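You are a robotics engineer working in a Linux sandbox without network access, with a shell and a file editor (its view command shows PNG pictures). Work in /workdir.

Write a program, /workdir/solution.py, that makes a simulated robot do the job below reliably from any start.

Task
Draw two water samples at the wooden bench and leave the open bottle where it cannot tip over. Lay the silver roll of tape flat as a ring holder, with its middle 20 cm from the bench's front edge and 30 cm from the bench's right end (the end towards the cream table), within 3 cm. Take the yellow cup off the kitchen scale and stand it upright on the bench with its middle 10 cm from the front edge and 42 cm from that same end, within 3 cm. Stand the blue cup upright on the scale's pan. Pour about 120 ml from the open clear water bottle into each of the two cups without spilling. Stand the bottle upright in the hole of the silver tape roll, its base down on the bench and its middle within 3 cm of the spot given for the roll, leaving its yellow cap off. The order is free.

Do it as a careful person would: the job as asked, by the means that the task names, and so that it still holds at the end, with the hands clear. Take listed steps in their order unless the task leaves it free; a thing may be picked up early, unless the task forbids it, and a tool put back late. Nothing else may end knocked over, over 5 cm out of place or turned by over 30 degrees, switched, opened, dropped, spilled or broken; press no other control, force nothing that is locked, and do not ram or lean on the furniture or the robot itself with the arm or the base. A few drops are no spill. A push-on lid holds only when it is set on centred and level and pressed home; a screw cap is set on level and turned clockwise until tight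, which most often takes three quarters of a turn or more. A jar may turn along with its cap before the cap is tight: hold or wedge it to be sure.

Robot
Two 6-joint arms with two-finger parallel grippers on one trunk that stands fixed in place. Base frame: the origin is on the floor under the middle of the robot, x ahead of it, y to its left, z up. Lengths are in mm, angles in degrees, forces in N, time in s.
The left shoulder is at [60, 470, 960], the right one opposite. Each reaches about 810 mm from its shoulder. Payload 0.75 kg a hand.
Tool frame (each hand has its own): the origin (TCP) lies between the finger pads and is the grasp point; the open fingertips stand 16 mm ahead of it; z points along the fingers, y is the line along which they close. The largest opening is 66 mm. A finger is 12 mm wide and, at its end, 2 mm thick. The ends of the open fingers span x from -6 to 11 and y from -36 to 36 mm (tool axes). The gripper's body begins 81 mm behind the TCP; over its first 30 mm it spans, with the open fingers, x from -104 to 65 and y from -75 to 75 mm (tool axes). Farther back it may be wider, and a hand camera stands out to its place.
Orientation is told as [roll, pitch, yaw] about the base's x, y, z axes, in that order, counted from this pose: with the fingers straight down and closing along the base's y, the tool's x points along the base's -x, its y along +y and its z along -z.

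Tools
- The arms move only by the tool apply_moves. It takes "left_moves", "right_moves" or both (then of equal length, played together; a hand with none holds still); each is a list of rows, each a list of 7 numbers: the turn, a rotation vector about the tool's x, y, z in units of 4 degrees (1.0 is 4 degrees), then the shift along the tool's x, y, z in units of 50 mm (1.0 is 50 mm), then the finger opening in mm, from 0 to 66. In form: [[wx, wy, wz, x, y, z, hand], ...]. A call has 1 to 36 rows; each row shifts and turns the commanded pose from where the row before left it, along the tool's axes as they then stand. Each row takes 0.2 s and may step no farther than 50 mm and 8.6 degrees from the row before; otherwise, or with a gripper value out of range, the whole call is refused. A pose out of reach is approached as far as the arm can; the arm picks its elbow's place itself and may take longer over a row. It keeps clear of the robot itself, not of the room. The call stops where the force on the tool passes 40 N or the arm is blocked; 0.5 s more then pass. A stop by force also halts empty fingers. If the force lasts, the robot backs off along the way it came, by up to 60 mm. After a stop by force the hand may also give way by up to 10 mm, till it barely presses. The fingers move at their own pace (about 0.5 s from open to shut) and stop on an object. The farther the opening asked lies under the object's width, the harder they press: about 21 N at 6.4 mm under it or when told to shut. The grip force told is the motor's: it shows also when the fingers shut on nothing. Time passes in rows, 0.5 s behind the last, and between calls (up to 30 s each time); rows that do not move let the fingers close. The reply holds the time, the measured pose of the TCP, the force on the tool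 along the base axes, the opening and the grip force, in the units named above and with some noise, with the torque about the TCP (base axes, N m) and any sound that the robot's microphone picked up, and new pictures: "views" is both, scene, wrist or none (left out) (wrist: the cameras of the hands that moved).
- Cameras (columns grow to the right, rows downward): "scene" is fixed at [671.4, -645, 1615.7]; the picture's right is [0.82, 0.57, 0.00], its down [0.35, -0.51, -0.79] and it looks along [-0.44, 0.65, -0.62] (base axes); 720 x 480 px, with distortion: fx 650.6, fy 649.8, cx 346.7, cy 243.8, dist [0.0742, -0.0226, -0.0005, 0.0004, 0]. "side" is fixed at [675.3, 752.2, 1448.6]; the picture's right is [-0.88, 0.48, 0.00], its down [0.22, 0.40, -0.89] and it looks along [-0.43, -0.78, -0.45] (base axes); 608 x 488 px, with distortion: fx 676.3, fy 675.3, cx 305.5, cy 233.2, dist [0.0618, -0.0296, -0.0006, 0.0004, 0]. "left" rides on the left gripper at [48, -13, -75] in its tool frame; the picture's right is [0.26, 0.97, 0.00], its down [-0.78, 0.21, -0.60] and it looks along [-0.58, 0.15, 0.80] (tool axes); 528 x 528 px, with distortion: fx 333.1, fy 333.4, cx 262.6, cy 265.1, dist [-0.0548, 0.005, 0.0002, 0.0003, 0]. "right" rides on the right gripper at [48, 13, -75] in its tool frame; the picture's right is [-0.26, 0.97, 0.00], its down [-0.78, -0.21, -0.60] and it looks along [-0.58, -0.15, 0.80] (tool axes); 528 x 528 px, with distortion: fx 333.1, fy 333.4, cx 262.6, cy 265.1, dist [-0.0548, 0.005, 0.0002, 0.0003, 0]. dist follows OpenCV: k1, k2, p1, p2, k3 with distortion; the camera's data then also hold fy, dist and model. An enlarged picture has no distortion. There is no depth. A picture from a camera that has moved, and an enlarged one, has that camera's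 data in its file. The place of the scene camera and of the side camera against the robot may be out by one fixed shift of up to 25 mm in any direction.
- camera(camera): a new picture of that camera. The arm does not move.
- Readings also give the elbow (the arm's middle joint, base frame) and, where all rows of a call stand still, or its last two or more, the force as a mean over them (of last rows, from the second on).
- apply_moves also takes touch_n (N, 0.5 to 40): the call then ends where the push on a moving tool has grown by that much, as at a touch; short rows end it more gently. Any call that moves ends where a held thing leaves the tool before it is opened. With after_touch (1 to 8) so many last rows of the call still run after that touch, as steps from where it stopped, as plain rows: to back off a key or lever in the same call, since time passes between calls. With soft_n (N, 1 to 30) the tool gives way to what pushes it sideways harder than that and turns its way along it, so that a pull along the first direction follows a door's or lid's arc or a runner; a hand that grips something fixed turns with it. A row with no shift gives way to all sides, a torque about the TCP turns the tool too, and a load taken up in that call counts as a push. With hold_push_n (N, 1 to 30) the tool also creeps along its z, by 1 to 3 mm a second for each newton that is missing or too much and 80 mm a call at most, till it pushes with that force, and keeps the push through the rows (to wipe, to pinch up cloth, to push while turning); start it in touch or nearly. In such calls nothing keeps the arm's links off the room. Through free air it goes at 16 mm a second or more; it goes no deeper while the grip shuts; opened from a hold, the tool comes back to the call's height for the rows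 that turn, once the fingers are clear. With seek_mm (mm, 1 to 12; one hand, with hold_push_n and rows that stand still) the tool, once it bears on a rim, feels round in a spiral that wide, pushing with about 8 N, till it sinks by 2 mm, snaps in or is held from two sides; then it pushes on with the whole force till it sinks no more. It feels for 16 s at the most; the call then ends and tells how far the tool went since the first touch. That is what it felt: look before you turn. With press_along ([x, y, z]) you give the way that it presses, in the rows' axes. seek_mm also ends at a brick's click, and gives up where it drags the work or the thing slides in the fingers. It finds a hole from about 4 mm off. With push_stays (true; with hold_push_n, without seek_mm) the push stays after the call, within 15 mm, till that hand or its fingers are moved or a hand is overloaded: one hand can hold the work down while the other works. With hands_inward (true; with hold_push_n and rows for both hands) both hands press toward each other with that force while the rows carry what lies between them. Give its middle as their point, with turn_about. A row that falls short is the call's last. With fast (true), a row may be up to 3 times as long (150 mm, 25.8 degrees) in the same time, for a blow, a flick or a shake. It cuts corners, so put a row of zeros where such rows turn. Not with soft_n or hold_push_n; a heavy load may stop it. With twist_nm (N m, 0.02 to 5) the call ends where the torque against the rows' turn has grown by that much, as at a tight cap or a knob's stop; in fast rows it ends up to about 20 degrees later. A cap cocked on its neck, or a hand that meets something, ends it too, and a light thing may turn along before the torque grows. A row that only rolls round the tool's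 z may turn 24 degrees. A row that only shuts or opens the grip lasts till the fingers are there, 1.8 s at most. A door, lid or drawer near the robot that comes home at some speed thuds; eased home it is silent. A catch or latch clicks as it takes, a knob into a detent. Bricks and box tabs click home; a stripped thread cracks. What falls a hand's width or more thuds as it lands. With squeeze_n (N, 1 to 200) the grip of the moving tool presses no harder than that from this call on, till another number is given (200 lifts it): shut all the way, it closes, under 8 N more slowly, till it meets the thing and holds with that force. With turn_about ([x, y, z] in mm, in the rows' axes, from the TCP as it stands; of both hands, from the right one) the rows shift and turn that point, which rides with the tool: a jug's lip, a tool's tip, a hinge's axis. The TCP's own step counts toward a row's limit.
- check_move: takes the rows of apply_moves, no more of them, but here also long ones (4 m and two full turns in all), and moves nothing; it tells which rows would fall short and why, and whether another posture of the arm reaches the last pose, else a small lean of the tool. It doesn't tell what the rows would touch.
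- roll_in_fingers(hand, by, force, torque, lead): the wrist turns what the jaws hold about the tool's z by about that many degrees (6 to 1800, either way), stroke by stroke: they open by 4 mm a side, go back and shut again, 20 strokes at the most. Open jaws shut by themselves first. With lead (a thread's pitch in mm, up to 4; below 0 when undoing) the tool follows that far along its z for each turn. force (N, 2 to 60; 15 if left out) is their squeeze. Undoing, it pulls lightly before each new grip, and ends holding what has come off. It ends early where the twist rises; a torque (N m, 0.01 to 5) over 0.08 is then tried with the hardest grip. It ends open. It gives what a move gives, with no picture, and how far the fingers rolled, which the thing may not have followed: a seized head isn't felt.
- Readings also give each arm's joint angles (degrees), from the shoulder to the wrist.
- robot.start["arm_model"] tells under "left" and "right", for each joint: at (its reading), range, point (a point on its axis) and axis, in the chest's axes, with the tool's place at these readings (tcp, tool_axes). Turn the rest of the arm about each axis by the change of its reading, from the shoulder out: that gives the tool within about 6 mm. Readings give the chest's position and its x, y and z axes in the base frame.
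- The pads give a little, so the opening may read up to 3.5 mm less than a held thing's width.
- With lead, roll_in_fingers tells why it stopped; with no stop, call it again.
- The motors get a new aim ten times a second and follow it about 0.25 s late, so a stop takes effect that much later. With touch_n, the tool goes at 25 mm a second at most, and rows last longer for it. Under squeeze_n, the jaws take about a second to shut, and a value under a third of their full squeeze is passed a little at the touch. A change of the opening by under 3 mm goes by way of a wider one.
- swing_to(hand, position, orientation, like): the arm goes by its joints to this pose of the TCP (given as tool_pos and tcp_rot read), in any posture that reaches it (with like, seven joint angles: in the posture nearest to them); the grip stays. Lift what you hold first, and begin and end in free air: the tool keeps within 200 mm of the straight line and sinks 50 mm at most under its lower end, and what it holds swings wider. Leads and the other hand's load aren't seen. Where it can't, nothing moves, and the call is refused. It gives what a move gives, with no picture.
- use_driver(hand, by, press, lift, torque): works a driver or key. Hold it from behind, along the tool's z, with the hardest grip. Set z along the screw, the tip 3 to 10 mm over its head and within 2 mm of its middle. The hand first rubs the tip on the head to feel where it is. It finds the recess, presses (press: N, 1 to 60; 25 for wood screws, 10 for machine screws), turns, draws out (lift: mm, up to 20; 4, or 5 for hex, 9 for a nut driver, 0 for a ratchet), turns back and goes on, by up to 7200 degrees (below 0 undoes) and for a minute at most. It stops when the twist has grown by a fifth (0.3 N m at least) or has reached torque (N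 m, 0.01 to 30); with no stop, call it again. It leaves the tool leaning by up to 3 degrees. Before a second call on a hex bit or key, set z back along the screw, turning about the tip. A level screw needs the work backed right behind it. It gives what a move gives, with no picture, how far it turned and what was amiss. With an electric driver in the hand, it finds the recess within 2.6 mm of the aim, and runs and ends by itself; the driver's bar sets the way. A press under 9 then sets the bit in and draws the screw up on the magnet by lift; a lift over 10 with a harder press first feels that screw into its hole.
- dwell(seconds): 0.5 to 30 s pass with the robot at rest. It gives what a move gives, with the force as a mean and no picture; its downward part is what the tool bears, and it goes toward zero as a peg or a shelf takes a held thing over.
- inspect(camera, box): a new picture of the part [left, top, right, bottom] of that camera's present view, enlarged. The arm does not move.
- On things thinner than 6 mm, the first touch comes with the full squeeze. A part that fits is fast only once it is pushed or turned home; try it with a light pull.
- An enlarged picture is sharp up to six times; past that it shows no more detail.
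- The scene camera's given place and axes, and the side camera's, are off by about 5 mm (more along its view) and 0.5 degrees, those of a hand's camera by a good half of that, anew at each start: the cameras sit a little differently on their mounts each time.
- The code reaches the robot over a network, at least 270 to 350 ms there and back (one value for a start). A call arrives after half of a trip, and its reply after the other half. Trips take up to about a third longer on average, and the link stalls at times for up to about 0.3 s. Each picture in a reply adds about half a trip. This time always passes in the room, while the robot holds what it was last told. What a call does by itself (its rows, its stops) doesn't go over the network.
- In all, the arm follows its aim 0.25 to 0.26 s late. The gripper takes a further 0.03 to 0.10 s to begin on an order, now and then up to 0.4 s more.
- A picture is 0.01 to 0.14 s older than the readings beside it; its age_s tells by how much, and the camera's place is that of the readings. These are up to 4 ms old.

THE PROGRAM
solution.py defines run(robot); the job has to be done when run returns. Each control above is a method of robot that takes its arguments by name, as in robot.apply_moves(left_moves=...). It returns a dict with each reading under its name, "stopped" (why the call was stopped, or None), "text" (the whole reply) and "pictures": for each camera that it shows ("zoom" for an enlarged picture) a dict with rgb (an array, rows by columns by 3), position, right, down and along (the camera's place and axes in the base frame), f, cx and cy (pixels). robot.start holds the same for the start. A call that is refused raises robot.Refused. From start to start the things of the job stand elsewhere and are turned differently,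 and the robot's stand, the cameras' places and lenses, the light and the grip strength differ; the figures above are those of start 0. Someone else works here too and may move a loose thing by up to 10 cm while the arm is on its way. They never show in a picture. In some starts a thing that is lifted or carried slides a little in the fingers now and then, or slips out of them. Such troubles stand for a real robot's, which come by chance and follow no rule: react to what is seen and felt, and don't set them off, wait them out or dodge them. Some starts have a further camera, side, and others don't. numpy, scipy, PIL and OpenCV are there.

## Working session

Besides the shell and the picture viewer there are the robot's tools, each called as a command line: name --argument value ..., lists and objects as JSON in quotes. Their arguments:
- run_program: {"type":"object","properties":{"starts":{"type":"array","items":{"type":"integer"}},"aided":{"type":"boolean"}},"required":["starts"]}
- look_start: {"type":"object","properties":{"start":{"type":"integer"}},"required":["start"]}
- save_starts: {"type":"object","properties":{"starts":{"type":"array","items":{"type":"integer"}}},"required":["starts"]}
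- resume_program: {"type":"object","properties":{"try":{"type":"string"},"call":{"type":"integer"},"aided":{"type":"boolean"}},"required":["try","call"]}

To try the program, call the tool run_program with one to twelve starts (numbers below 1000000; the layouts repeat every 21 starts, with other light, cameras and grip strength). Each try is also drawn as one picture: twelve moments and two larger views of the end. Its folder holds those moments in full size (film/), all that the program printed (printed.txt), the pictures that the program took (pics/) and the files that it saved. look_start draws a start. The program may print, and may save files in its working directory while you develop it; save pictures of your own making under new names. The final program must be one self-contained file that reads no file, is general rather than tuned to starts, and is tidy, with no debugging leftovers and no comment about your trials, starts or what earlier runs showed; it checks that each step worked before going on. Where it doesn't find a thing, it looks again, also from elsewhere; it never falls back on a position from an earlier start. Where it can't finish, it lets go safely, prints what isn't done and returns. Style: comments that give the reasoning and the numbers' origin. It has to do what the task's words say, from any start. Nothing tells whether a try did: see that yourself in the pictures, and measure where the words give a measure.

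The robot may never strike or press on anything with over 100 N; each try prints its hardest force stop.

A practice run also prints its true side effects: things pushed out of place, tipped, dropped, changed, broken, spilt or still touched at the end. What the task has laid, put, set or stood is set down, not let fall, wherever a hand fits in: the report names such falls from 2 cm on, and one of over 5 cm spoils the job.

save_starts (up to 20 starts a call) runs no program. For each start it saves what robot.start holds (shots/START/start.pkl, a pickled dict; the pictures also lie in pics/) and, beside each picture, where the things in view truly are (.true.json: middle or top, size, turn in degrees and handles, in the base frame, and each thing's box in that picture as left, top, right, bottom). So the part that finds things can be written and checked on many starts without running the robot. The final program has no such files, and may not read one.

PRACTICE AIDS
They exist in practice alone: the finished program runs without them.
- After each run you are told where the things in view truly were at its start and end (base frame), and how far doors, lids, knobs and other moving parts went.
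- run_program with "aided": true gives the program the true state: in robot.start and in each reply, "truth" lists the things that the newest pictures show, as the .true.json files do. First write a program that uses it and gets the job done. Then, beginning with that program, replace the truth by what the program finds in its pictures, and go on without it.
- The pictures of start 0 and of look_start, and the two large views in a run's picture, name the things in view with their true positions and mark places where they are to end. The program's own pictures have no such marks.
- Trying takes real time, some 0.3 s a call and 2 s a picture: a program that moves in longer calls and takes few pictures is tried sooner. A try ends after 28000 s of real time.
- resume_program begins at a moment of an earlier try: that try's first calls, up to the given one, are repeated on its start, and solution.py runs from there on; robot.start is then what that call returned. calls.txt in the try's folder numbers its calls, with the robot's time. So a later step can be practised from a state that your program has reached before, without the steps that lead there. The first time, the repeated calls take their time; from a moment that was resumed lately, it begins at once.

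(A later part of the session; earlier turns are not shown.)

run_program --starts '[443,444,447,451,452,455]' --aided true

```text
start 443: the program ran to its end; ended at 534 s after 330 calls; force stops 0; side effects: none; picture: runs/035_start443/film.png
truly, at the start (base frame, mm): duct tape middle [371.0, -276.0, 924.0], turned -105.0 degrees; side bench top top [573.0, 200.0, 900.0], turned -90.0 degrees; plastic cup middle [448.0, 20.0, 968.0], turned -90.0 degrees; plastic cup middle [290.0, -10.0, 950.0], turned -90.0 degrees; kitchen scale pan top [468.0, 20.0, 918.0], turned -90.0 degrees; full water bottle middle [515.0, -131.0, 1006.0], turned 85.0 degrees; force gauge power button middle [313.0, 341.0, 942.0], slid to -0.0 (shut 0.0, open 2.0); force gauge anvil middle [406.0, 323.0, 961.0], slid to -0.0 (shut 0.0, open 12.0); force gauge zero button middle [317.0, 291.0, 942.0], slid to -0.0 (shut 0.0, open 2.0); force gauge middle [370.0, 320.0, 924.0], turned -86.0 degrees; microfibre cloth middle [391.0, 649.0, 903.0]; bolt middle [540.0, 260.0, 909.0], turned -80.0 degrees; left side bench drawer middle [446.0, 529.0, 778.0], slid to 0.0 (shut 0.0, open 415.0); sponge middle [620.0, 359.0, 916.0]; rechargeable cell middle [371.0, 145.0, 905.0], turned -86.0 degrees; rechargeable cell middle [416.0, 145.0, 905.0], turned -97.0 degrees
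truly, at the end (base frame, mm): duct tape middle [449.0, -248.0, 924.0], turned -107.0 degrees; side bench top top [573.0, 200.0, 900.0], turned -90.0 degrees; plastic cup middle [352.0, -130.0, 950.0], turned -108.0 degrees; plastic cup middle [472.0, 14.0, 968.0], turned -48.0 degrees; kitchen scale pan top [468.0, 20.0, 918.0], turned -90.0 degrees; full water bottle middle [449.0, -249.0, 1006.0], turned 92.0 degrees; force gauge power button middle [313.0, 341.0, 942.0], slid to -0.0 (shut 0.0, open 2.0); force gauge anvil middle [406.0, 323.0, 961.0], slid to -0.0 (shut 0.0, open 12.0); force gauge zero button middle [317.0, 291.0, 942.0], slid to -0.0 (shut 0.0, open 2.0); force gauge middle [370.0, 320.0, 924.0], turned -86.0 degrees; microfibre cloth middle [391.0, 649.0, 903.0]; bolt middle [540.0, 260.0, 909.0], turned -80.0 degrees; left side bench drawer middle [446.0, 529.0, 778.0], slid to 0.0 (shut 0.0, open 415.0); rechargeable cell middle [371.0, 145.0, 905.0], turned -86.0 degrees; sponge middle [620.0, 359.0, 916.0]; rechargeable cell middle [416.0, 145.0, 905.0], turned -97.0 degrees
truly, parts that move: force gauge power button slides from 0 (shut) to 2 (open) mm: -0 at the start, -0 to -0 on the way, -0 at the end; force gauge anvil slides from 0 (shut) to 12 (open) mm: -0 at the start, -0 to -0 on the way, -0 at the end; force gauge zero button slides from 0 (shut) to 2 (open) mm: -0 at the start, -0 to -0 on the way, -0 at the end; left side bench drawer slides from 0 (shut) to 415 (open) mm: 0 at the start, 0 to 0 on the way, 0 at the end; kitchen scale tare button slides from 0 (shut) to 2 (open) mm: -0 at the start, -0 to -0 on the way, -0 at the end; right side bench drawer slides from 0 (shut) to 415 (open) mm: 0 at the start, 0 to 0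 on the way, 0 at the end; cell charger front contact spring slides from 0 (shut) to 5 (open) mm: -0 at the start, -0 to -0 on the way, -0 at the end; cell charger back contact spring slides from 0 (shut) to 5 (open) mm: -0 at the start, -0 to -0 on the way, -0 at the end
The yellow cup holds 116 ml.
Going back a step: the held thing left the tool (staged).
Going back a step: the fingers have missed the yellow cup.
Going back a step: the blue cup has slipped.
The blue cup holds 116 ml.
The job is done.

start 444: the program ran to its end; ended at 503 s after 285 calls; force stops 0; side effects: none; picture: runs/035_start444/film.png
truly, at the start (base frame, mm): duct tape middle [323.0, -190.0, 924.0], turned -28.0 degrees; side bench top top [573.0, 250.0, 900.0], turned -90.0 degrees; plastic cup middle [448.0, 70.0, 968.0], turned -90.0 degrees; plastic cup middle [290.0, 40.0, 950.0], turned -90.0 degrees; kitchen scale pan top [468.0, 70.0, 918.0], turned -90.0 degrees; full water bottle middle [493.0, -69.0, 1006.0], turned -71.0 degrees; force gauge power button middle [313.0, 391.0, 942.0], slid to -0.0 (shut 0.0, open 2.0); force gauge anvil middle [406.0, 373.0, 961.0], slid to -0.0 (shut 0.0, open 12.0); force gauge zero button middle [317.0, 341.0, 942.0], slid to -0.0 (shut 0.0, open 2.0); force gauge middle [370.0, 370.0, 924.0], turned -86.0 degrees; microfibre cloth middle [391.0, 699.0, 903.0]; bolt middle [540.0, 310.0, 909.0], turned -80.0 degrees; rechargeable cell middle [371.0, 195.0, 905.0], turned -86.0 degrees; rechargeable cell middle [416.0, 195.0, 905.0], turned -97.0 degrees; lid middle [300.0, 150.0, 906.0], turned -90.0 degrees; sponge middle [620.0, 409.0, 916.0]
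truly, at the end (base frame, mm): duct tape middle [448.0, -207.0, 924.0], turned -41.0 degrees; side bench top top [573.0, 250.0, 900.0], turned -90.0 degrees; plastic cup middle [348.0, -92.0, 950.0], turned -81.0 degrees; plastic cup middle [467.0, 68.0, 968.0], turned -67.0 degrees; kitchen scale pan top [468.0, 70.0, 918.0], turned -90.0 degrees; full water bottle middle [449.0, -209.0, 1006.0], turned -80.0 degrees; force gauge power button middle [313.0, 391.0, 942.0], slid to -0.0 (shut 0.0, open 2.0); force gauge anvil middle [406.0, 373.0, 961.0], slid to -0.0 (shut 0.0, open 12.0); force gauge zero button middle [317.0, 341.0, 942.0], slid to -0.0 (shut 0.0, open 2.0); force gauge middle [370.0, 370.0, 924.0], turned -86.0 degrees; microfibre cloth middle [391.0, 699.0, 903.0]; bolt middle [540.0, 310.0, 909.0], turned -80.0 degrees; rechargeable cell middle [371.0, 195.0, 905.0], turned -86.0 degrees; rechargeable cell middle [416.0, 195.0, 905.0], turned -97.0 degrees; sponge middle [620.0, 409.0, 916.0]; lid middle [300.0, 150.0, 906.0], turned -90.0 degrees
truly, parts that move: force gauge power button slides from 0 (shut) to 2 (open) mm: -0 at the start, -0 to -0 on the way, -0 at the end; force gauge anvil slides from 0 (shut) to 12 (open) mm: -0 at the start, -0 to -0 on the way, -0 at the end; force gauge zero button slides from 0 (shut) to 2 (open) mm: -0 at the start, -0 to -0 on the way, -0 at the end; kitchen scale tare button slides from 0 (shut) to 2 (open) mm: -0 at the start, -0 to -0 on the way, -0 at the end; right side bench drawer slides from 0 (shut) to 415 (open) mm: 0 at the start, 0 to 0 on the way, 0 at the end; cell charger front contact spring slides from 0 (shut) to 5 (open) mm: -0 at the start, -0 to -0 on the way, -0 at the end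; cell charger back contact spring slides from 0 (shut) to 5 (open) mm: -0 at the start, -0 to -0 on the way, -0 at the end; spray bottle trigger turns from 0 (shut) to 20 (open) degrees: -0 at the start, -0 to -0 on the way, -0 at the end
The yellow cup holds 436 ml.
Going back a step: the bottle has slipped.
Going back a step: the held thing left the tool (staged).
Going back a step: the yellow cup has slipped.
Going back a step: the blue cup has slipped.
The blue cup holds 223 ml.
The job is done.

start 447: the program ran to its end; ended at 559 s after 341 calls; force stops 0; side effects: none; picture: runs/035_start447/film.png
truly, at the start (base frame, mm): duct tape middle [372.0, -224.0, 924.0], turned -10.0 degrees; side bench top top [623.0, 250.0, 900.0], turned -90.0 degrees; plastic cup middle [498.0, 70.0, 968.0], turned -90.0 degrees; plastic cup middle [331.0, 29.0, 950.0], turned 101.0 degrees; kitchen scale pan top [518.0, 70.0, 918.0], turned -90.0 degrees; full water bottle middle [543.0, -77.0, 1006.0], turned 119.0 degrees; force gauge power button middle [363.0, 391.0, 942.0], slid to -0.0 (shut 0.0, open 2.0); force gauge zero button middle [367.0, 341.0, 942.0], slid to -0.0 (shut 0.0, open 2.0); force gauge anvil middle [456.0, 373.0, 961.0], slid to -0.0 (shut 0.0, open 12.0); force gauge middle [420.0, 370.0, 924.0], turned -86.0 degrees; microfibre cloth middle [441.0, 699.0, 903.0]; rechargeable cell middle [421.0, 195.0, 905.0], turned -86.0 degrees; rechargeable cell middle [466.0, 195.0, 905.0], turned -97.0 degrees; lid middle [350.0, 150.0, 906.0], turned -90.0 degrees; bolt middle [590.0, 310.0, 909.0], turned -80.0 degrees; sponge middle [670.0, 409.0, 916.0]
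truly, at the end (base frame, mm): duct tape middle [499.0, -197.0, 924.0], turned -13.0 degrees; side bench top top [623.0, 250.0, 900.0], turned -90.0 degrees; plastic cup middle [398.0, -77.0, 950.0], turned -127.0 degrees; plastic cup middle [516.0, 71.0, 968.0], turned 142.0 degrees; kitchen scale pan top [518.0, 71.0, 918.0], turned -89.0 degrees; full water bottle middle [494.0, -201.0, 1006.0], turned 79.0 degrees; force gauge power button middle [363.0, 391.0, 942.0], slid to -0.0 (shut 0.0, open 2.0); force gauge zero button middle [367.0, 341.0, 942.0], slid to -0.0 (shut 0.0, open 2.0); force gauge anvil middle [456.0, 373.0, 961.0], slid to -0.0 (shut 0.0, open 12.0); force gauge middle [420.0, 370.0, 924.0], turned -86.0 degrees; microfibre cloth middle [441.0, 699.0, 903.0]; rechargeable cell middle [421.0, 195.0, 905.0], turned -86.0 degrees; rechargeable cell middle [466.0, 195.0, 905.0], turned -97.0 degrees; lid middle [350.0, 150.0, 906.0], turned -90.0 degrees; bolt middle [590.0, 310.0, 909.0], turned -80.0 degrees; nut middle [590.0, 245.0, 904.0], turned -30.0 degrees
truly, parts that move: force gauge power button slides from 0 (shut) to 2 (open) mm: -0 at the start, -0 to -0 on the way, -0 at the end; force gauge zero button slides from 0 (shut) to 2 (open) mm: -0 at the start, -0 to -0 on the way, -0 at the end; force gauge anvil slides from 0 (shut) to 12 (open) mm: -0 at the start, -0 to -0 on the way, -0 at the end; kitchen scale tare button slides from 0 (shut) to 2 (open) mm: -0 at the start, -0 to -0 on the way, -0 at the end; cell charger front contact spring slides from 0 (shut) to 5 (open) mm: -0 at the start, -0 to -0 on the way, -0 at the end; cell charger back contact spring slides from 0 (shut) to 5 (open) mm: -0 at the start, -0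 to -0 on the way, -0 at the end; spray bottle trigger turns from 0 (shut) to 20 (open) degrees: -0 at the start, -0 to -0 on the way, -0 at the end
Going back a step: the bottle has slipped.
The yellow cup holds 124 ml.
Going back a step: the held thing left the tool (staged).
Going back a step: the blue cup has slipped.
The blue cup holds 118 ml.
The job is done.

start 451: the program ran to its end; ended at 513 s after 321 calls; force stops 0; side effects: none; picture: runs/035_start451/film.png
truly, at the start (base frame, mm): duct tape middle [370.0, -160.0, 924.0], turned -90.0 degrees; side bench top top [623.0, 300.0, 900.0], turned -90.0 degrees; plastic cup middle [498.0, 120.0, 968.0], turned -90.0 degrees; plastic cup middle [340.0, 90.0, 950.0], turned -90.0 degrees; kitchen scale pan top [518.0, 120.0, 918.0], turned -90.0 degrees; full water bottle middle [501.0, -44.0, 1006.0], turned -81.0 degrees; force gauge power button middle [363.0, 441.0, 942.0], slid to -0.0 (shut 0.0, open 2.0); force gauge zero button middle [367.0, 391.0, 942.0], slid to -0.0 (shut 0.0, open 2.0); force gauge anvil middle [456.0, 423.0, 961.0], slid to -0.0 (shut 0.0, open 12.0); force gauge middle [420.0, 420.0, 924.0], turned -86.0 degrees; rechargeable cell middle [421.0, 245.0, 905.0], turned -86.0 degrees; lid middle [350.0, 200.0, 906.0], turned -90.0 degrees; rechargeable cell middle [466.0, 245.0, 905.0], turned -97.0 degrees; bolt middle [590.0, 360.0, 909.0], turned -80.0 degrees; microfibre cloth middle [441.0, 749.0, 903.0]; nut middle [590.0, 295.0, 904.0], turned -30.0 degrees
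truly, at the end (base frame, mm): duct tape middle [500.0, -149.0, 924.0], turned -99.0 degrees; side bench top top [623.0, 300.0, 900.0], turned -90.0 degrees; plastic cup middle [401.0, -30.0, 950.0], turned -102.0 degrees; plastic cup middle [522.0, 119.0, 968.0], turned -64.0 degrees; kitchen scale pan top [518.0, 121.0, 918.0], turned -90.0 degrees; full water bottle middle [499.0, -150.0, 1006.0], turned -114.0 degrees; force gauge power button middle [363.0, 441.0, 942.0], slid to -0.0 (shut 0.0, open 2.0); force gauge zero button middle [367.0, 391.0, 942.0], slid to -0.0 (shut 0.0, open 2.0); force gauge anvil middle [456.0, 423.0, 961.0], slid to -0.0 (shut 0.0, open 12.0); force gauge middle [420.0, 420.0, 924.0], turned -86.0 degrees; rechargeable cell middle [421.0, 245.0, 905.0], turned -86.0 degrees; lid middle [350.0, 200.0, 906.0], turned -90.0 degrees; rechargeable cell middle [466.0, 245.0, 905.0], turned -97.0 degrees; bolt middle [590.0, 360.0, 909.0], turned -80.0 degrees; microfibre cloth middle [441.0, 749.0, 903.0]; nut middle [590.0, 295.0, 904.0], turned -30.0 degrees
truly, parts that move: force gauge power button slides from 0 (shut) to 2 (open) mm: -0 at the start, -0 to -0 on the way, -0 at the end; force gauge zero button slides from 0 (shut) to 2 (open) mm: -0 at the start, -0 to -0 on the way, -0 at the end; force gauge anvil slides from 0 (shut) to 12 (open) mm: -0 at the start, -0 to -0 on the way, -0 at the end; kitchen scale tare button slides from 0 (shut) to 2 (open) mm: -0 at the start, -0 to -0 on the way, -0 at the end; right side bench drawer slides from 0 (shut) to 415 (open) mm: 0 at the start, 0 to 0 on the way, 0 at the end; spray bottle trigger turns from 0 (shut) to 20 (open) degrees: -0 at the start, -0 to -0 on the way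, -0 at the end; cell charger front contact spring slides from 0 (shut) to 5 (open) mm: -0 at the start, -0 to -0 on the way, -0 at the end; cell charger back contact spring slides from 0 (shut) to 5 (open) mm: -0 at the start, -0 to -0 on the way, -0 at the end
Going back a step: the bottle has slipped.
The yellow cup holds 117 ml.
Going back a step: the held thing left the tool (staged).
Going back a step: the yellow cup has slipped.
Going back a step: the blue cup has slipped.
The blue cup holds 122 ml.
The job is done.

start 452: the program ran to its end; ended at 1092 s after 713 calls; force stops 0; side effects: none; picture: runs/035_start452/film.png
truly, at the start (base frame, mm): duct tape middle [399.0, -196.0, 924.0], turned -10.0 degrees; side bench top top [623.0, 250.0, 900.0], turned -90.0 degrees; plastic cup middle [498.0, 70.0, 968.0], turned -90.0 degrees; plastic cup middle [328.0, 47.0, 950.0], turned -92.0 degrees; kitchen scale pan top [518.0, 70.0, 918.0], turned -90.0 degrees; full water bottle middle [544.0, -72.0, 1006.0], turned 81.0 degrees; force gauge power button middle [363.0, 391.0, 942.0], slid to -0.0 (shut 0.0, open 2.0); force gauge zero button middle [367.0, 341.0, 942.0], slid to -0.0 (shut 0.0, open 2.0); force gauge anvil middle [456.0, 373.0, 961.0], slid to -0.0 (shut 0.0, open 12.0); force gauge middle [420.0, 370.0, 924.0], turned -86.0 degrees; microfibre cloth middle [441.0, 699.0, 903.0]; rechargeable cell middle [421.0, 195.0, 905.0], turned -86.0 degrees; lid middle [350.0, 150.0, 906.0], turned -90.0 degrees; rechargeable cell middle [466.0, 195.0, 905.0], turned -97.0 degrees; bolt middle [590.0, 310.0, 909.0], turned -80.0 degrees; nut middle [590.0, 245.0, 904.0], turned -30.0 degrees
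truly, at the end (base frame, mm): duct tape middle [499.0, -199.0, 924.0], turned -14.0 degrees; side bench top top [623.0, 250.0, 900.0], turned -90.0 degrees; plastic cup middle [397.0, -83.0, 950.0], turned -80.0 degrees; plastic cup middle [479.0, 47.0, 968.0], turned -47.0 degrees; kitchen scale pan top [518.0, 70.0, 918.0], turned -90.0 degrees; full water bottle middle [498.0, -198.0, 1006.0], turned 48.0 degrees; force gauge power button middle [363.0, 391.0, 942.0], slid to -0.0 (shut 0.0, open 2.0); force gauge zero button middle [367.0, 341.0, 942.0], slid to -0.0 (shut 0.0, open 2.0); force gauge anvil middle [456.0, 373.0, 961.0], slid to -0.0 (shut 0.0, open 12.0); force gauge middle [420.0, 370.0, 924.0], turned -86.0 degrees; microfibre cloth middle [441.0, 699.0, 903.0]; rechargeable cell middle [421.0, 195.0, 905.0], turned -86.0 degrees; bolt middle [590.0, 310.0, 909.0], turned -80.0 degrees; rechargeable cell middle [466.0, 195.0, 905.0], turned -97.0 degrees; lid middle [350.0, 150.0, 906.0], turned -90.0 degrees; sponge middle [670.0, 409.0, 916.0]
truly, parts that move: force gauge power button slides from 0 (shut) to 2 (open) mm: -0 at the start, -0 to -0 on the way, -0 at the end; force gauge zero button slides from 0 (shut) to 2 (open) mm: -0 at the start, -0 to -0 on the way, -0 at the end; force gauge anvil slides from 0 (shut) to 12 (open) mm: -0 at the start, -0 to -0 on the way, -0 at the end; kitchen scale tare button slides from 0 (shut) to 2 (open) mm: -0 at the start, -0 to -0 on the way, -0 at the end; cell charger front contact spring slides from 0 (shut) to 5 (open) mm: -0 at the start, -0 to -0 on the way, -0 at the end; cell charger back contact spring slides from 0 (shut) to 5 (open) mm: -0 at the start, -0 to -0 on the way, -0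 at the end; spray bottle trigger turns from 0 (shut) to 20 (open) degrees: -0 at the start, -0 to -0 on the way, -0 at the end
Going back a step: the bottle has slipped.
The yellow cup holds 116 ml.
Going back a step: the held thing left the tool (staged).
Going back a step: the yellow cup has slipped.
Going back a step: the held thing left the tool (staged).
Going back a step: the fingers have missed the blue cup.
Going back a step: the fingers have missed the blue cup.
Going back a step: the fingers have missed the blue cup.
Going back a step: the fingers have missed the blue cup.
Going back a step: the fingers have missed the blue cup.
Going back a step: the fingers have missed the blue cup.
Going back a step: the fingers have missed the blue cup.
Going back a step: the fingers have missed the blue cup.
Stopped: there were too many mishaps.
Going back a step: the fingers have missed the blue cup.
Going back a step: the fingers have missed the blue cup.
Going back a step: the fingers have missed the blue cup.
Going back a step: the fingers have missed the blue cup.
Going back a step: the fingers have missed the blue cup.
Going back a step: the fingers have missed the blue cup.
Going back a step: the fingers have missed the blue cup.
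Going back a step: the fingers have missed the blue cup.
Going back a step: the fingers have missed the blue cup.
Going back a step: the fingers have missed the blue cup.
Going back a step: the fingers have missed the blue cup.
Going back a step: the fingers have missed the blue cup.
Stopped: there were too many mishaps.
Not done: stand the blue cup on the scale; fill the blue cup.

start 455: the program ran to its end; ended at 506 s after 305 calls; force stops 0; side effects: none; picture: runs/035_start455/film.png
truly, at the start (base frame, mm): duct tape middle [325.0, -228.0, 924.0], turned 102.0 degrees; plastic cup middle [448.0, 70.0, 968.0], turned -90.0 degrees; plastic cup middle [279.0, 32.0, 950.0], turned -104.0 degrees; kitchen scale pan top [468.0, 70.0, 918.0], turned -90.0 degrees; full water bottle middle [435.0, -81.0, 1006.0], turned -101.0 degrees; force gauge power button middle [313.0, 391.0, 942.0], slid to -0.0 (shut 0.0, open 2.0); force gauge anvil middle [406.0, 373.0, 961.0], slid to -0.0 (shut 0.0, open 12.0); force gauge zero button middle [317.0, 341.0, 942.0], slid to -0.0 (shut 0.0, open 2.0); force gauge middle [370.0, 370.0, 924.0], turned -86.0 degrees; microfibre cloth middle [391.0, 699.0, 903.0]; bolt middle [540.0, 310.0, 909.0], turned -80.0 degrees; rechargeable cell middle [371.0, 195.0, 905.0], turned -86.0 degrees; rechargeable cell middle [416.0, 195.0, 905.0], turned -97.0 degrees; lid middle [300.0, 150.0, 906.0], turned -90.0 degrees; sponge middle [620.0, 409.0, 916.0]; bolt middle [585.0, 290.0, 909.0], turned 20.0 degrees
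truly, at the end (base frame, mm): duct tape middle [450.0, -198.0, 924.0], turned 96.0 degrees; plastic cup middle [353.0, -82.0, 950.0], turned -104.0 degrees; plastic cup middle [471.0, 68.0, 968.0], turned -72.0 degrees; kitchen scale pan top [468.0, 72.0, 918.0], turned -90.0 degrees; full water bottle middle [449.0, -198.0, 1006.0], turned -111.0 degrees; force gauge power button middle [313.0, 391.0, 942.0], slid to -0.0 (shut 0.0, open 2.0); force gauge anvil middle [406.0, 373.0, 961.0], slid to -0.0 (shut 0.0, open 12.0); force gauge zero button middle [317.0, 341.0, 942.0], slid to -0.0 (shut 0.0, open 2.0); force gauge middle [370.0, 370.0, 924.0], turned -86.0 degrees; bolt middle [540.0, 310.0, 909.0], turned -80.0 degrees; rechargeable cell middle [371.0, 195.0, 905.0], turned -86.0 degrees; rechargeable cell middle [416.0, 195.0, 905.0], turned -97.0 degrees; sponge middle [620.0, 409.0, 916.0]; lid middle [300.0, 150.0, 906.0], turned -90.0 degrees
truly, parts that move: force gauge power button slides from 0 (shut) to 2 (open) mm: -0 at the start, -0 to -0 on the way, -0 at the end; force gauge anvil slides from 0 (shut) to 12 (open) mm: -0 at the start, -0 to -0 on the way, -0 at the end; force gauge zero button slides from 0 (shut) to 2 (open) mm: -0 at the start, -0 to -0 on the way, -0 at the end; kitchen scale tare button slides from 0 (shut) to 2 (open) mm: -0 at the start, -0 to -0 on the way, -0 at the end; right side bench drawer slides from 0 (shut) to 415 (open) mm: 0 at the start, 0 to 0 on the way, 0 at the end; cell charger back contact spring slides from 0 (shut) to 5 (open) mm: -0 at the start, -0 to -0 on the way, -0 at the end; cell charger front contact spring slides from 0 (shut) to 5 (open) mm: -0 at the start, -0 to -0 on the way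, -0 at the end; spray bottle trigger turns from 0 (shut) to 20 (open) degrees: -0 at the start, -0 to -0 on the way, -0 at the end
The yellow cup holds 117 ml.
Going back a step: the held thing left the tool (staged).
Going back a step: the yellow cup has slipped.
Going back a step: the blue cup has slipped.
The blue cup holds 119 ml.
The job is done.
```

```bash
cd /workdir; ls dev runs | head -120; wc -l dev/p*.py
```

```text
dev:
a.txt
b.txt
bad.sh
batch.py
bench_survey.py
bs2.py
build.py
cal1.py
cal2.py
cal3.pkl
cal3.py
cal4.py
calls.py
cam0.py
crops.pkl
dbg.py
desync.py
e1.py
e10.py
e11.py
e2.py
e3.py
e4.py
e5.py
e6.py
e7.py
e8.py
e9.py
ed.py
fing.py
force_a.py
force_b.py
force_c.py
force_d.py
force_e.py
gb
grab
grab.py
grab2
grab2.py
grab_b.py
lib0.py
lreplay.py
m.png
mk.sh
mock.py
mont.py
o_00.png
o_01.png
o_02.png
o_03.png
o_04.png
o_05.png
o_06.png
o_07.png
o_08.png
o_09.png
o_10.png
o_11.png
o_12.png
o_13.png
o_14.png
o_15.png
o_16.png
o_17.png
o_18.png
o_19.png
o_20.png
o_21.png
o_22.png
o_23.png
o_24.png
o_pre2_00.png
o_pre2_01.png
o_pre2_02.png
o_pre2_03.png
o_pre2_04.png
o_pre2_05.png
o_pre2_06.png
o_pre2_07.png
o_pre2_08.png
o_pre2_09.png
o_pre2_10.png
o_pre2_11.png
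o_pre2_12.png
o_pre2_13.png
o_pre2_14.png
o_pre2_15.png
o_pre2_16.png
o_pre2_17.png
o_pre2_18.png
o_pre2_19.png
o_pre2_20.png
o_pre2_21.png
o_pre2_22.png
o_pre2_23.png
o_pre2_24.png
o_pre5_00.png
o_pre5_01.png
o_pre5_02.png
o_pre5_03.png
o_pre5_04.png
o_pre5_05.png
o_pre5_06.png
o_pre5_07.png
o_pre5_08.png
o_pre5_09.png
o_pre5_10.png
o_pre5_11.png
o_pre5_12.png
o_pre5_13.png
o_pre5_14.png
o_pre5_15.png
o_pre5_16.png
o_pre5_17.png
o_pre5_18.png
o_pre5_19.png
o_pre5_20.png
   222 dev/p1_geom.py
   311 dev/p2_vision.py
   464 dev/p3_world.py
   287 dev/p4_arm.py
    85 dev/p5_eyes.py
   373 dev/p6_job.py
   350 dev/p7_job.py
    67 dev/probe_cal.py
    38 dev/probe_cross.py
    14 dev/probe_survey.py
  2211 total
```

```bash
cd /workdir; cat dev/p6_job.py
```

```text
# ---------------------------------------------------------------------------------------------
# Handling the things
# ---------------------------------------------------------------------------------------------
USUAL_HAND = {"tape": "right", "bottle": "right", "yellow": "left", "blue": "left"}
TITLE = {"tape": "roll", "bottle": "bottle", "yellow": "yellow cup", "blue": "blue cup",
         "scale": "scale", "bench": "bench's corner"}
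GRAMS = {"tape": 250.0, "yellow": 45.0, "blue": 45.0, "bottle": 430.0}  # as they make an arm sag
LIFT = 16.0             # things are carried this low, so that one that slips has not far to fall
OVER_ROLL = TAPE_H + 16
THINNEST = {"tape": 9.0, "yellow": 1.0, "blue": 1.0, "bottle": 52.0}    # they read 18, 3 and 59
HOVER = 42.0            # this far above a pinch the fingertips are clear of the wall
SAFE_LEANS = range(0, 13, 2)    # degrees; by its shape, an empty cup tips over at 30
EASY = -7.0             # the ease of an arm whose elbow is about 50 degrees from straight

# The roll and the cups are wider than the fingers open, so they are pinched by their wall:
# the wall's radius and height there, its lean, and the opening to go in with.
PINCH = {"tape": ((TAPE_R + TAPE_HOLE_R) / 2, TAPE_H - 14, 0.0, 48.0),
         "yellow": (CUP_RIM_R - 1.5, CUP_H - 7, CUP_TAPER, 36.0),
         "blue": (CUP_RIM_R - 1.5, CUP_H - 7, CUP_TAPER, 36.0)}

# The bottle is held from the side, with fingers that dip this little; more would straighten the
# wrist. The first height is near its weight's middle. The second is for a bottle that stands behind
# the roll: it lets the hand's camera, which hangs 63 mm under the fingers, pass over that.
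BOTTLE_DIP, BOTTLE_GRIPS = 4.0, (102.0, 122.0)


def pinch_pose(name, place, side, yaw, down):
    """The tool astride a thing's wall, on the left (side 1) or the right (side -1) of it."""
    radius, height, taper, _ = PINCH[name]
    # Slanting fingers trail behind their tips; this centres them on the curved wall.
    ahead = 9 * math.cos(math.radians(down)) * level(yaw)
    return (place + side * radius * level(yaw + 90) + ahead + height * UP,
            turn(-side * taper * level(yaw)) @ aim(yaw, down))


def pinch_way(pinch):
    """The tool's poses toward a pinch: with the thing in view, over its wall, astride it."""
    over = shifted(pinch, HOVER * UP)
    return shifted(over, -50 * pinch[1][:, 2]), over, pinch


def widest(name):
    return max(radius for radius, _, _ in SOLIDS[name])


class Handler:
    """Grasps, carries and sets down the four loose things, looking before and after."""

    def __init__(self, robot):
        self.world = World(robot.start)
        self.eyes = Eyes(robot, self.world)
        self.arms = {hand: Arm(robot, self.world, hand) for hand in HANDS}
        self.arm_for = {name: self.arms[hand] for name, hand in USUAL_HAND.items()}
        self.home = dict(self.world.read)
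        self.poured = {"yellow": 0, "blue": 0}
        self.engaged = {}   # the thing that a hand's fingers are around, shut on it or not

    def place_of(self, name):
        return self.world.pose(name)[0]

    def standing(self):
        return {name: self.place_of(name) for name in LOOSE if name not in self.world.holder}

    def grams(self, name):
        water = -sum(self.poured.values()) if name == "bottle" else self.poured.get(name, 0)
        return GRAMS[name] + water

    def bottle_in_roll(self):
        offset = self.place_of("bottle") - self.place_of("tape")
        return norm(offset[:2]) < TAPE_HOLE_R and offset[2] < TAPE_H

    def is_empty(self, name):
        """Whether the fingers have shut too far to have this thing between them."""
        return self.world.opening[self.arm_for[name].hand] < THINNEST[name]

    # ----- looking ---------------------------------------------------------------------------

    def sight(self, arm, name):
        """Find a standing thing afresh: from here, from further off, or anywhere on the bench."""
        eyes, place = self.eyes, self.place_of(name)

        def look():
            return name in eyes.study(eyes.take([arm.hand], place + 60 * UP, 220), afresh=name)

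        if look():
            return
        for pose in eyes.viewpoints(arm, place + [[0, 0, 230.0]], 200)[::4][:3]:
            arm.travel(pose)
            if look():
                return
        if not self.world.locate(name, eyes.take([arm.hand, *eyes.fixed])):
            raise Trouble(f"the {TITLE[name]} is not to be seen standing anywhere")

    def check_places(self, expected, hand):
        """A Mishap for this hand if a thing has been found away from where it was expected."""
        for name, place in expected.items():
            if norm(self.place_of(name) - place) > 15:
                raise Mishap(hand, f"the {TITLE[name]} is not where it was")

    def approach(self, name, way):
        """Bring a hand up to a thing in stages, looking whether somebody has moved it.

        way() gives the poses toward the thing, for its place as it is known by then. The last
        two are returned: the one that the hand has reached, and the grasp.
        """
        arm = self.arm_for[name]
        for stage in range(len(way()) - 1):
            expected = self.standing()
            arm.travel(way()[stage])
            self.sight(arm, name)
            self.check_places(expected, arm.hand)
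        if norm(arm.pose()[0] - way()[-2][0]) > 30:     # it had to look from elsewhere
            arm.travel(way()[-2])
        self.engaged[arm.hand] = name
        return way()[-2:]

    def check_hold(self, name, hands=None):
        """Measure anew how a thing sits in the fingers; a Mishap if it has left them.

        Returns whether it is sure: seen by its own hand, and where the other cameras see it.
        """
        world, hand = self.world, self.arm_for[name].hand
        pictures = self.eyes.take(hands or [hand],
                                  self.place_of(name) + SOLIDS[name][-1][2] / 2 * UP)
        own, *others = sorted(pictures, key=lambda picture: picture.camera != hand)
        seated = world.let_slide(name, own)
        seen = name in self.eyes.study(pictures) or name in world.fit([own], [name])[0]
        if not seen:
            world.loosen(name, 3 * IN_FINGERS)
            seen = (name in world.fit(pictures, [name], FAR_REACHES)[0]
                    or world.locate(name, pictures, STRAY))
        foot = self.place_of(name)
        if foot[2] - world.on_support(foot)[2] < 4 or (not seen and self.is_empty(name)):
            world.stand(name, foot, 5)
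            self.rest(name)
            raise Mishap(hand, f"the {TITLE[name]} has slipped")
        return world.realign(hand, others, [name], witnesses=1) if seated else seen

    # ----- grasping --------------------------------------------------------------------------

    def plan_pinch(self, arm, name, goal, others):
        """A steep pinch with room and ease both here and at the goal: room, side, down and yaw."""
        def best_yaw(place, side, down):
            options = []
            for off in range(-90, 91, 15):
                yaw = arm.bearing(place) + off
                pose = pinch_pose(name, place, side, yaw, down)
                room = min(arm.room(pinch_way(pose), touching=[name], others=others), 15)
                options.append((room + arm.ease(pose) / 2 - abs(off) / 30, room, yaw))
            return best_of(options)

        # On the first side, the thing hangs where the hand's camera sees it best.
        plans, sides = [], (1, -1) if arm.hand == "left" else (-1, 1)
        for down, side in itertools.product((88, 75, 66, 58, 50, 42), sides):
            if plans and best_of(plans)[0] > 15 + down / 5:
                break
            ratings, rooms, yaws = zip(*(best_yaw(place, side, down)
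                                         for place in (self.place_of(name), goal)))
            rating = min(ratings) + down / 5 - 2 * sides.index(side)
            plans.append((rating, min(rooms), side, down, yaws[0]))
        return best_of(plans)[1:]

    def choose_pinch(self, name, goal):
        """Free a hand for a pinch. If the usual one lacks room, the other makes way or does it."""
        usual, options = self.arms[USUAL_HAND[name]], []
        for arm, alone in itertools.product((usual, self.arms[usual.other]), (False, True)):
            others = [self.home[arm.other]] if alone else None
            options.append((*self.plan_pinch(arm, name, goal, others), arm, alone))
            if options[-1][0] > 8:
                break
        room, *plan, arm, alone = best_of(options)
        if room < 0:
            raise Trouble(f"there is no room to move the {TITLE[name]}")
        if alone:
            self.park(arm.other)
        self.release(arm.hand)
        self.arm_for[name] = arm
        return plan

    def straddle(self, name, goal):
        """Bring the open fingers down on either side of a thing's wall."""
        side, down, yaw = self.choose_pinch(name, goal)
        arm = self.arm_for[name]
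        over, grasp = self.approach(
            name, lambda: pinch_way(pinch_pose(name, self.place_of(name), side, yaw, down)))
        arm.grip(PINCH[name][3])
        arm.settle(over, 2.5, 2)
        arm.move(grasp, speed=40)
        arm.settle(grasp, (2.5, 1.2, 2.5), 3)

    def bottle_way(self, yaw, height):
        """The tool's poses toward the bottle: two to look from, tips just short of it, holding."""
        grasp = self.place_of("bottle") + height * UP, aim(yaw, BOTTLE_DIP)
        return [shifted(grasp, up * UP - back * level(yaw))
                for back, up in ((110, 25), (72, 12), (38, 0), (0, 0))]

    def reach_round_bottle(self):
        """The fingers open only 2 mm wider than the bottle, so they are centred from close by."""
        arm, options = self.arm_for["bottle"], []
        self.release(arm.hand)
        for off, height in itertools.product(range(-40, 41, 8), BOTTLE_GRIPS):
            yaw = arm.bearing(self.place_of("bottle")) + off
            room = arm.room(self.bottle_way(yaw, height), touching=["bottle"])
            options.append((min(room, 12) - abs(off) / 8 - height / 5, room, yaw, height))
        _, room, yaw, height = best_of(options)
        if room < 0:
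            raise Trouble("there is no room to grasp the bottle")
        near, grasp = self.approach("bottle", lambda: self.bottle_way(yaw, height))
        arm.settle(near, (3, 0.5, 3), 6)
        halfway = between(near, grasp, 0.35)
        arm.move(halfway, speed=25)
        arm.settle(halfway, (3, 0.5, 4), 4)
        arm.move(grasp, speed=20)
        arm.settle(grasp, (3, 1.5, 2), 2)

    def grasp(self, name, goal=None):
        """See to it that a thing is in its hand."""
        if name not in self.engaged.values():
            if name == "bottle":
                self.reach_round_bottle()
            else:
                self.straddle(name, goal)
            self.arm_for[name].grip(0)
        hand = self.arm_for[name].hand
        if name not in self.world.holder:
            if self.is_empty(name):
                raise Mishap(hand, f"the fingers have missed the {TITLE[name]}")
            self.world.take(name, hand)

    def release(self, hand):
        """Open the fingers and draw them off: upward from a wall, backward from the bottle."""
        arm, name = self.arms[hand], self.engaged.get(hand)
        if not name:
            return
        self.rest(name)
        arm.grip(PINCH[name][3] if name in PINCH else OPEN)
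        here = arm.pose()
        if name in PINCH:
            clear = shifted(here, (self.place_of(name) - here[0]) * UP
                            + (PINCH[name][1] + HOVER) * UP)
            away = -50 * here[1] @ SIGHT
        else:
            back = -level(heading(here[1][:, 2]))
            clear, away = shifted(here, 40 * back), 60 * back + 25 * UP
        arm.move(clear, speed=30, rest=0)
        del self.engaged[hand]
        arm.opening = OPEN
        arm.move(shifted(clear, away), speed=50)
        self.sight(arm, name)

    def park(self, hand):
        self.release(hand)
        self.arms[hand].travel(self.home[hand])

    # ----- carrying --------------------------------------------------------------------------

    def righted(self, name, yaw=None):
        """The tool's axes with the held thing upright.

        yaw is the heading of the hand; without it the hand turns as little as may be.
        """
        axes = self.world.pose(name)[1]
        tool = turn(unit(np.cross(axes[:, 2], UP)) * lean(axes)) @ self.arm_for[name].pose()[1]
        return tool if yaw is None else about_z(yaw + 90 - heading(tool[:, 1])) @ tool

    def tool_for(self, name, place, yaw=None):
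        """The tool's pose that has the held thing standing at a place.

        Righting a thing that has pivoted in a pinch may stretch the arm too far. It then keeps a
        slight lean, with the edge of its foot at the place's height, and rights itself when let go.
        """
        arm, upright = self.arm_for[name], self.righted(name, yaw)

        def leaning(by):
            axes = turn(by * level(arm.bearing(place) - 90)) @ upright
            foot = place + SOLIDS[name][0][0] * math.radians(by) * UP
            return foot - axes @ self.world.local(name)[0], axes

        return max(map(leaning, SAFE_LEANS if name in PINCH else [0]),
                   key=lambda pose: min(arm.ease(pose), EASY))

    def best_yaw(self, name, place):
        """The heading that leaves the hand the most room to set a thing down and draw off."""
        arm, options = self.arm_for[name], []
        touching = ["tape"] if norm(place - self.place_of("tape")) < TAPE_HOLE_R else []
        for off in range(-88, 89, 8):
            yaw = arm.bearing(place) + off
            low = self.tool_for(name, place + 15 * UP, yaw)
            away = HOVER * UP if name in PINCH else -80 * level(yaw)
            room = arm.room([shifted(low, away), low], touching=touching)
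            options.append((min(room, 15) + arm.ease(low) / 2 - abs(off) / 12, yaw))
        return best_of(options)[1]

    def route(self, arm, end):
        """The lowest and straightest way with room for the held thing from here to a pose."""
        here, near = arm.pose(), self.world.joints[arm.hand][3]
        across = unit(np.cross(UP, end[0] - here[0]))
        options = []
        for higher, aside in itertools.product((0, 20, 50, 110), (0, 40, -40, 80, -80, 130, -130)):
            height = max(here[0][2], end[0][2]) + higher
            a, b = (shifted(pose, (height - pose[0][2]) * UP) for pose in (here, end))
            way = [a, shifted(between(a, b, 0.5), aside * across), b]
            room = arm.room(way, near, planning=False)
            options.append((min(room, 10) - higher / 25 - abs(aside) / 60, room, way + [end]))
            if options[0][0] >= 10:
                break
        _, room, way = best_of(options)
        if room < min(arm.clearance([here]) - 2, 2) or arm.clearance([end]) < -3:
            raise Trouble("there is no free way for what the hand holds")
        return way

    def lift(self, name):
        """Raise a held thing off its support, and see that it has come along."""
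        arm, foot = self.arm_for[name], self.place_of(name)
        height = OVER_ROLL if name == "bottle" and self.bottle_in_roll() else LIFT
        rise = self.world.on_support(foot)[2] + height - foot[2]
        if rise > 4:
            self.world.load[arm.hand] = self.grams(name)
            raised = shifted(arm.pose(), rise * UP)
            arm.move(raised, speed=25)
            if arm.pose()[0][2] < raised[0][2]:     # too high, it may have left the load behind
                arm.settle(raised, 3, 2)
            self.check_hold(name)

    def carry(self, name, end, hands=None):
        """Take a held thing to a pose of the tool. end() gives it, anew after each look."""
        arm = self.arm_for[name]
        self.lift(name)
        arm.move(*self.route(arm, end()), speed=50)
        self.check_hold(name, hands)
        arm.settle(end(), 2.5, 3)

    def rest(self, name):
        """Note that a thing stands on its support again, which now bears its weight."""
        if name in self.world.holder:
            self.world.stand(name, self.place_of(name), 3)
        arm = self.arm_for[name]
        self.world.load[arm.hand] = 0.0
        arm.extra[:] = 0    # what the arm fell short by was the support's doing

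    def lower(self, name, place):
        """Set a held thing down. Pressing on where it stops early would twist it in the fingers."""
        arm = self.arm_for[name]
        near = self.tool_for(name, place + 3 * UP)
        arm.move(near, speed=25)
        if arm.pose()[0][2] > near[0][2] + 8:
            raise Mishap(arm.hand, f"the {TITLE[name]} has come down on something")
        down = self.tool_for(name, place - 2 * UP)      # 2 mm for the error in its height
        arm.move(down, speed=12)
        if arm.pose()[0][2] > down[0][2] + 1:
            arm.move(shifted(arm.pose(), (down[0] - arm.pose()[0]) * UP), speed=12)
        self.rest(name)

    def put(self, name, spot):
        """Move a thing to a spot and let go of it. Each look makes the spot's place more exact."""
        def place():
            return self.world.spot(*spot)

        self.grasp(name, place())
        yaw = self.best_yaw(name, place())
        self.carry(name, lambda: self.tool_for(name, place() + LIFT * UP, yaw))
        self.lower(name, place())
        self.release(self.arm_for[name].hand)

    def recover(self, hand):
        """After a mishap: keep a thing that is still well held, upright; else draw the hand off."""
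        arm, name = self.arms[hand], self.engaged.get(hand)
        if name in self.world.holder and self.world.load[hand]:
            hanging = arm.pose()[0] + self.righted(name) @ self.world.local(name)[0]
            arm.move(self.tool_for(name, hanging + LIFT * UP), speed=40)
            self.check_hold(name)
        else:
            self.release(hand)
```

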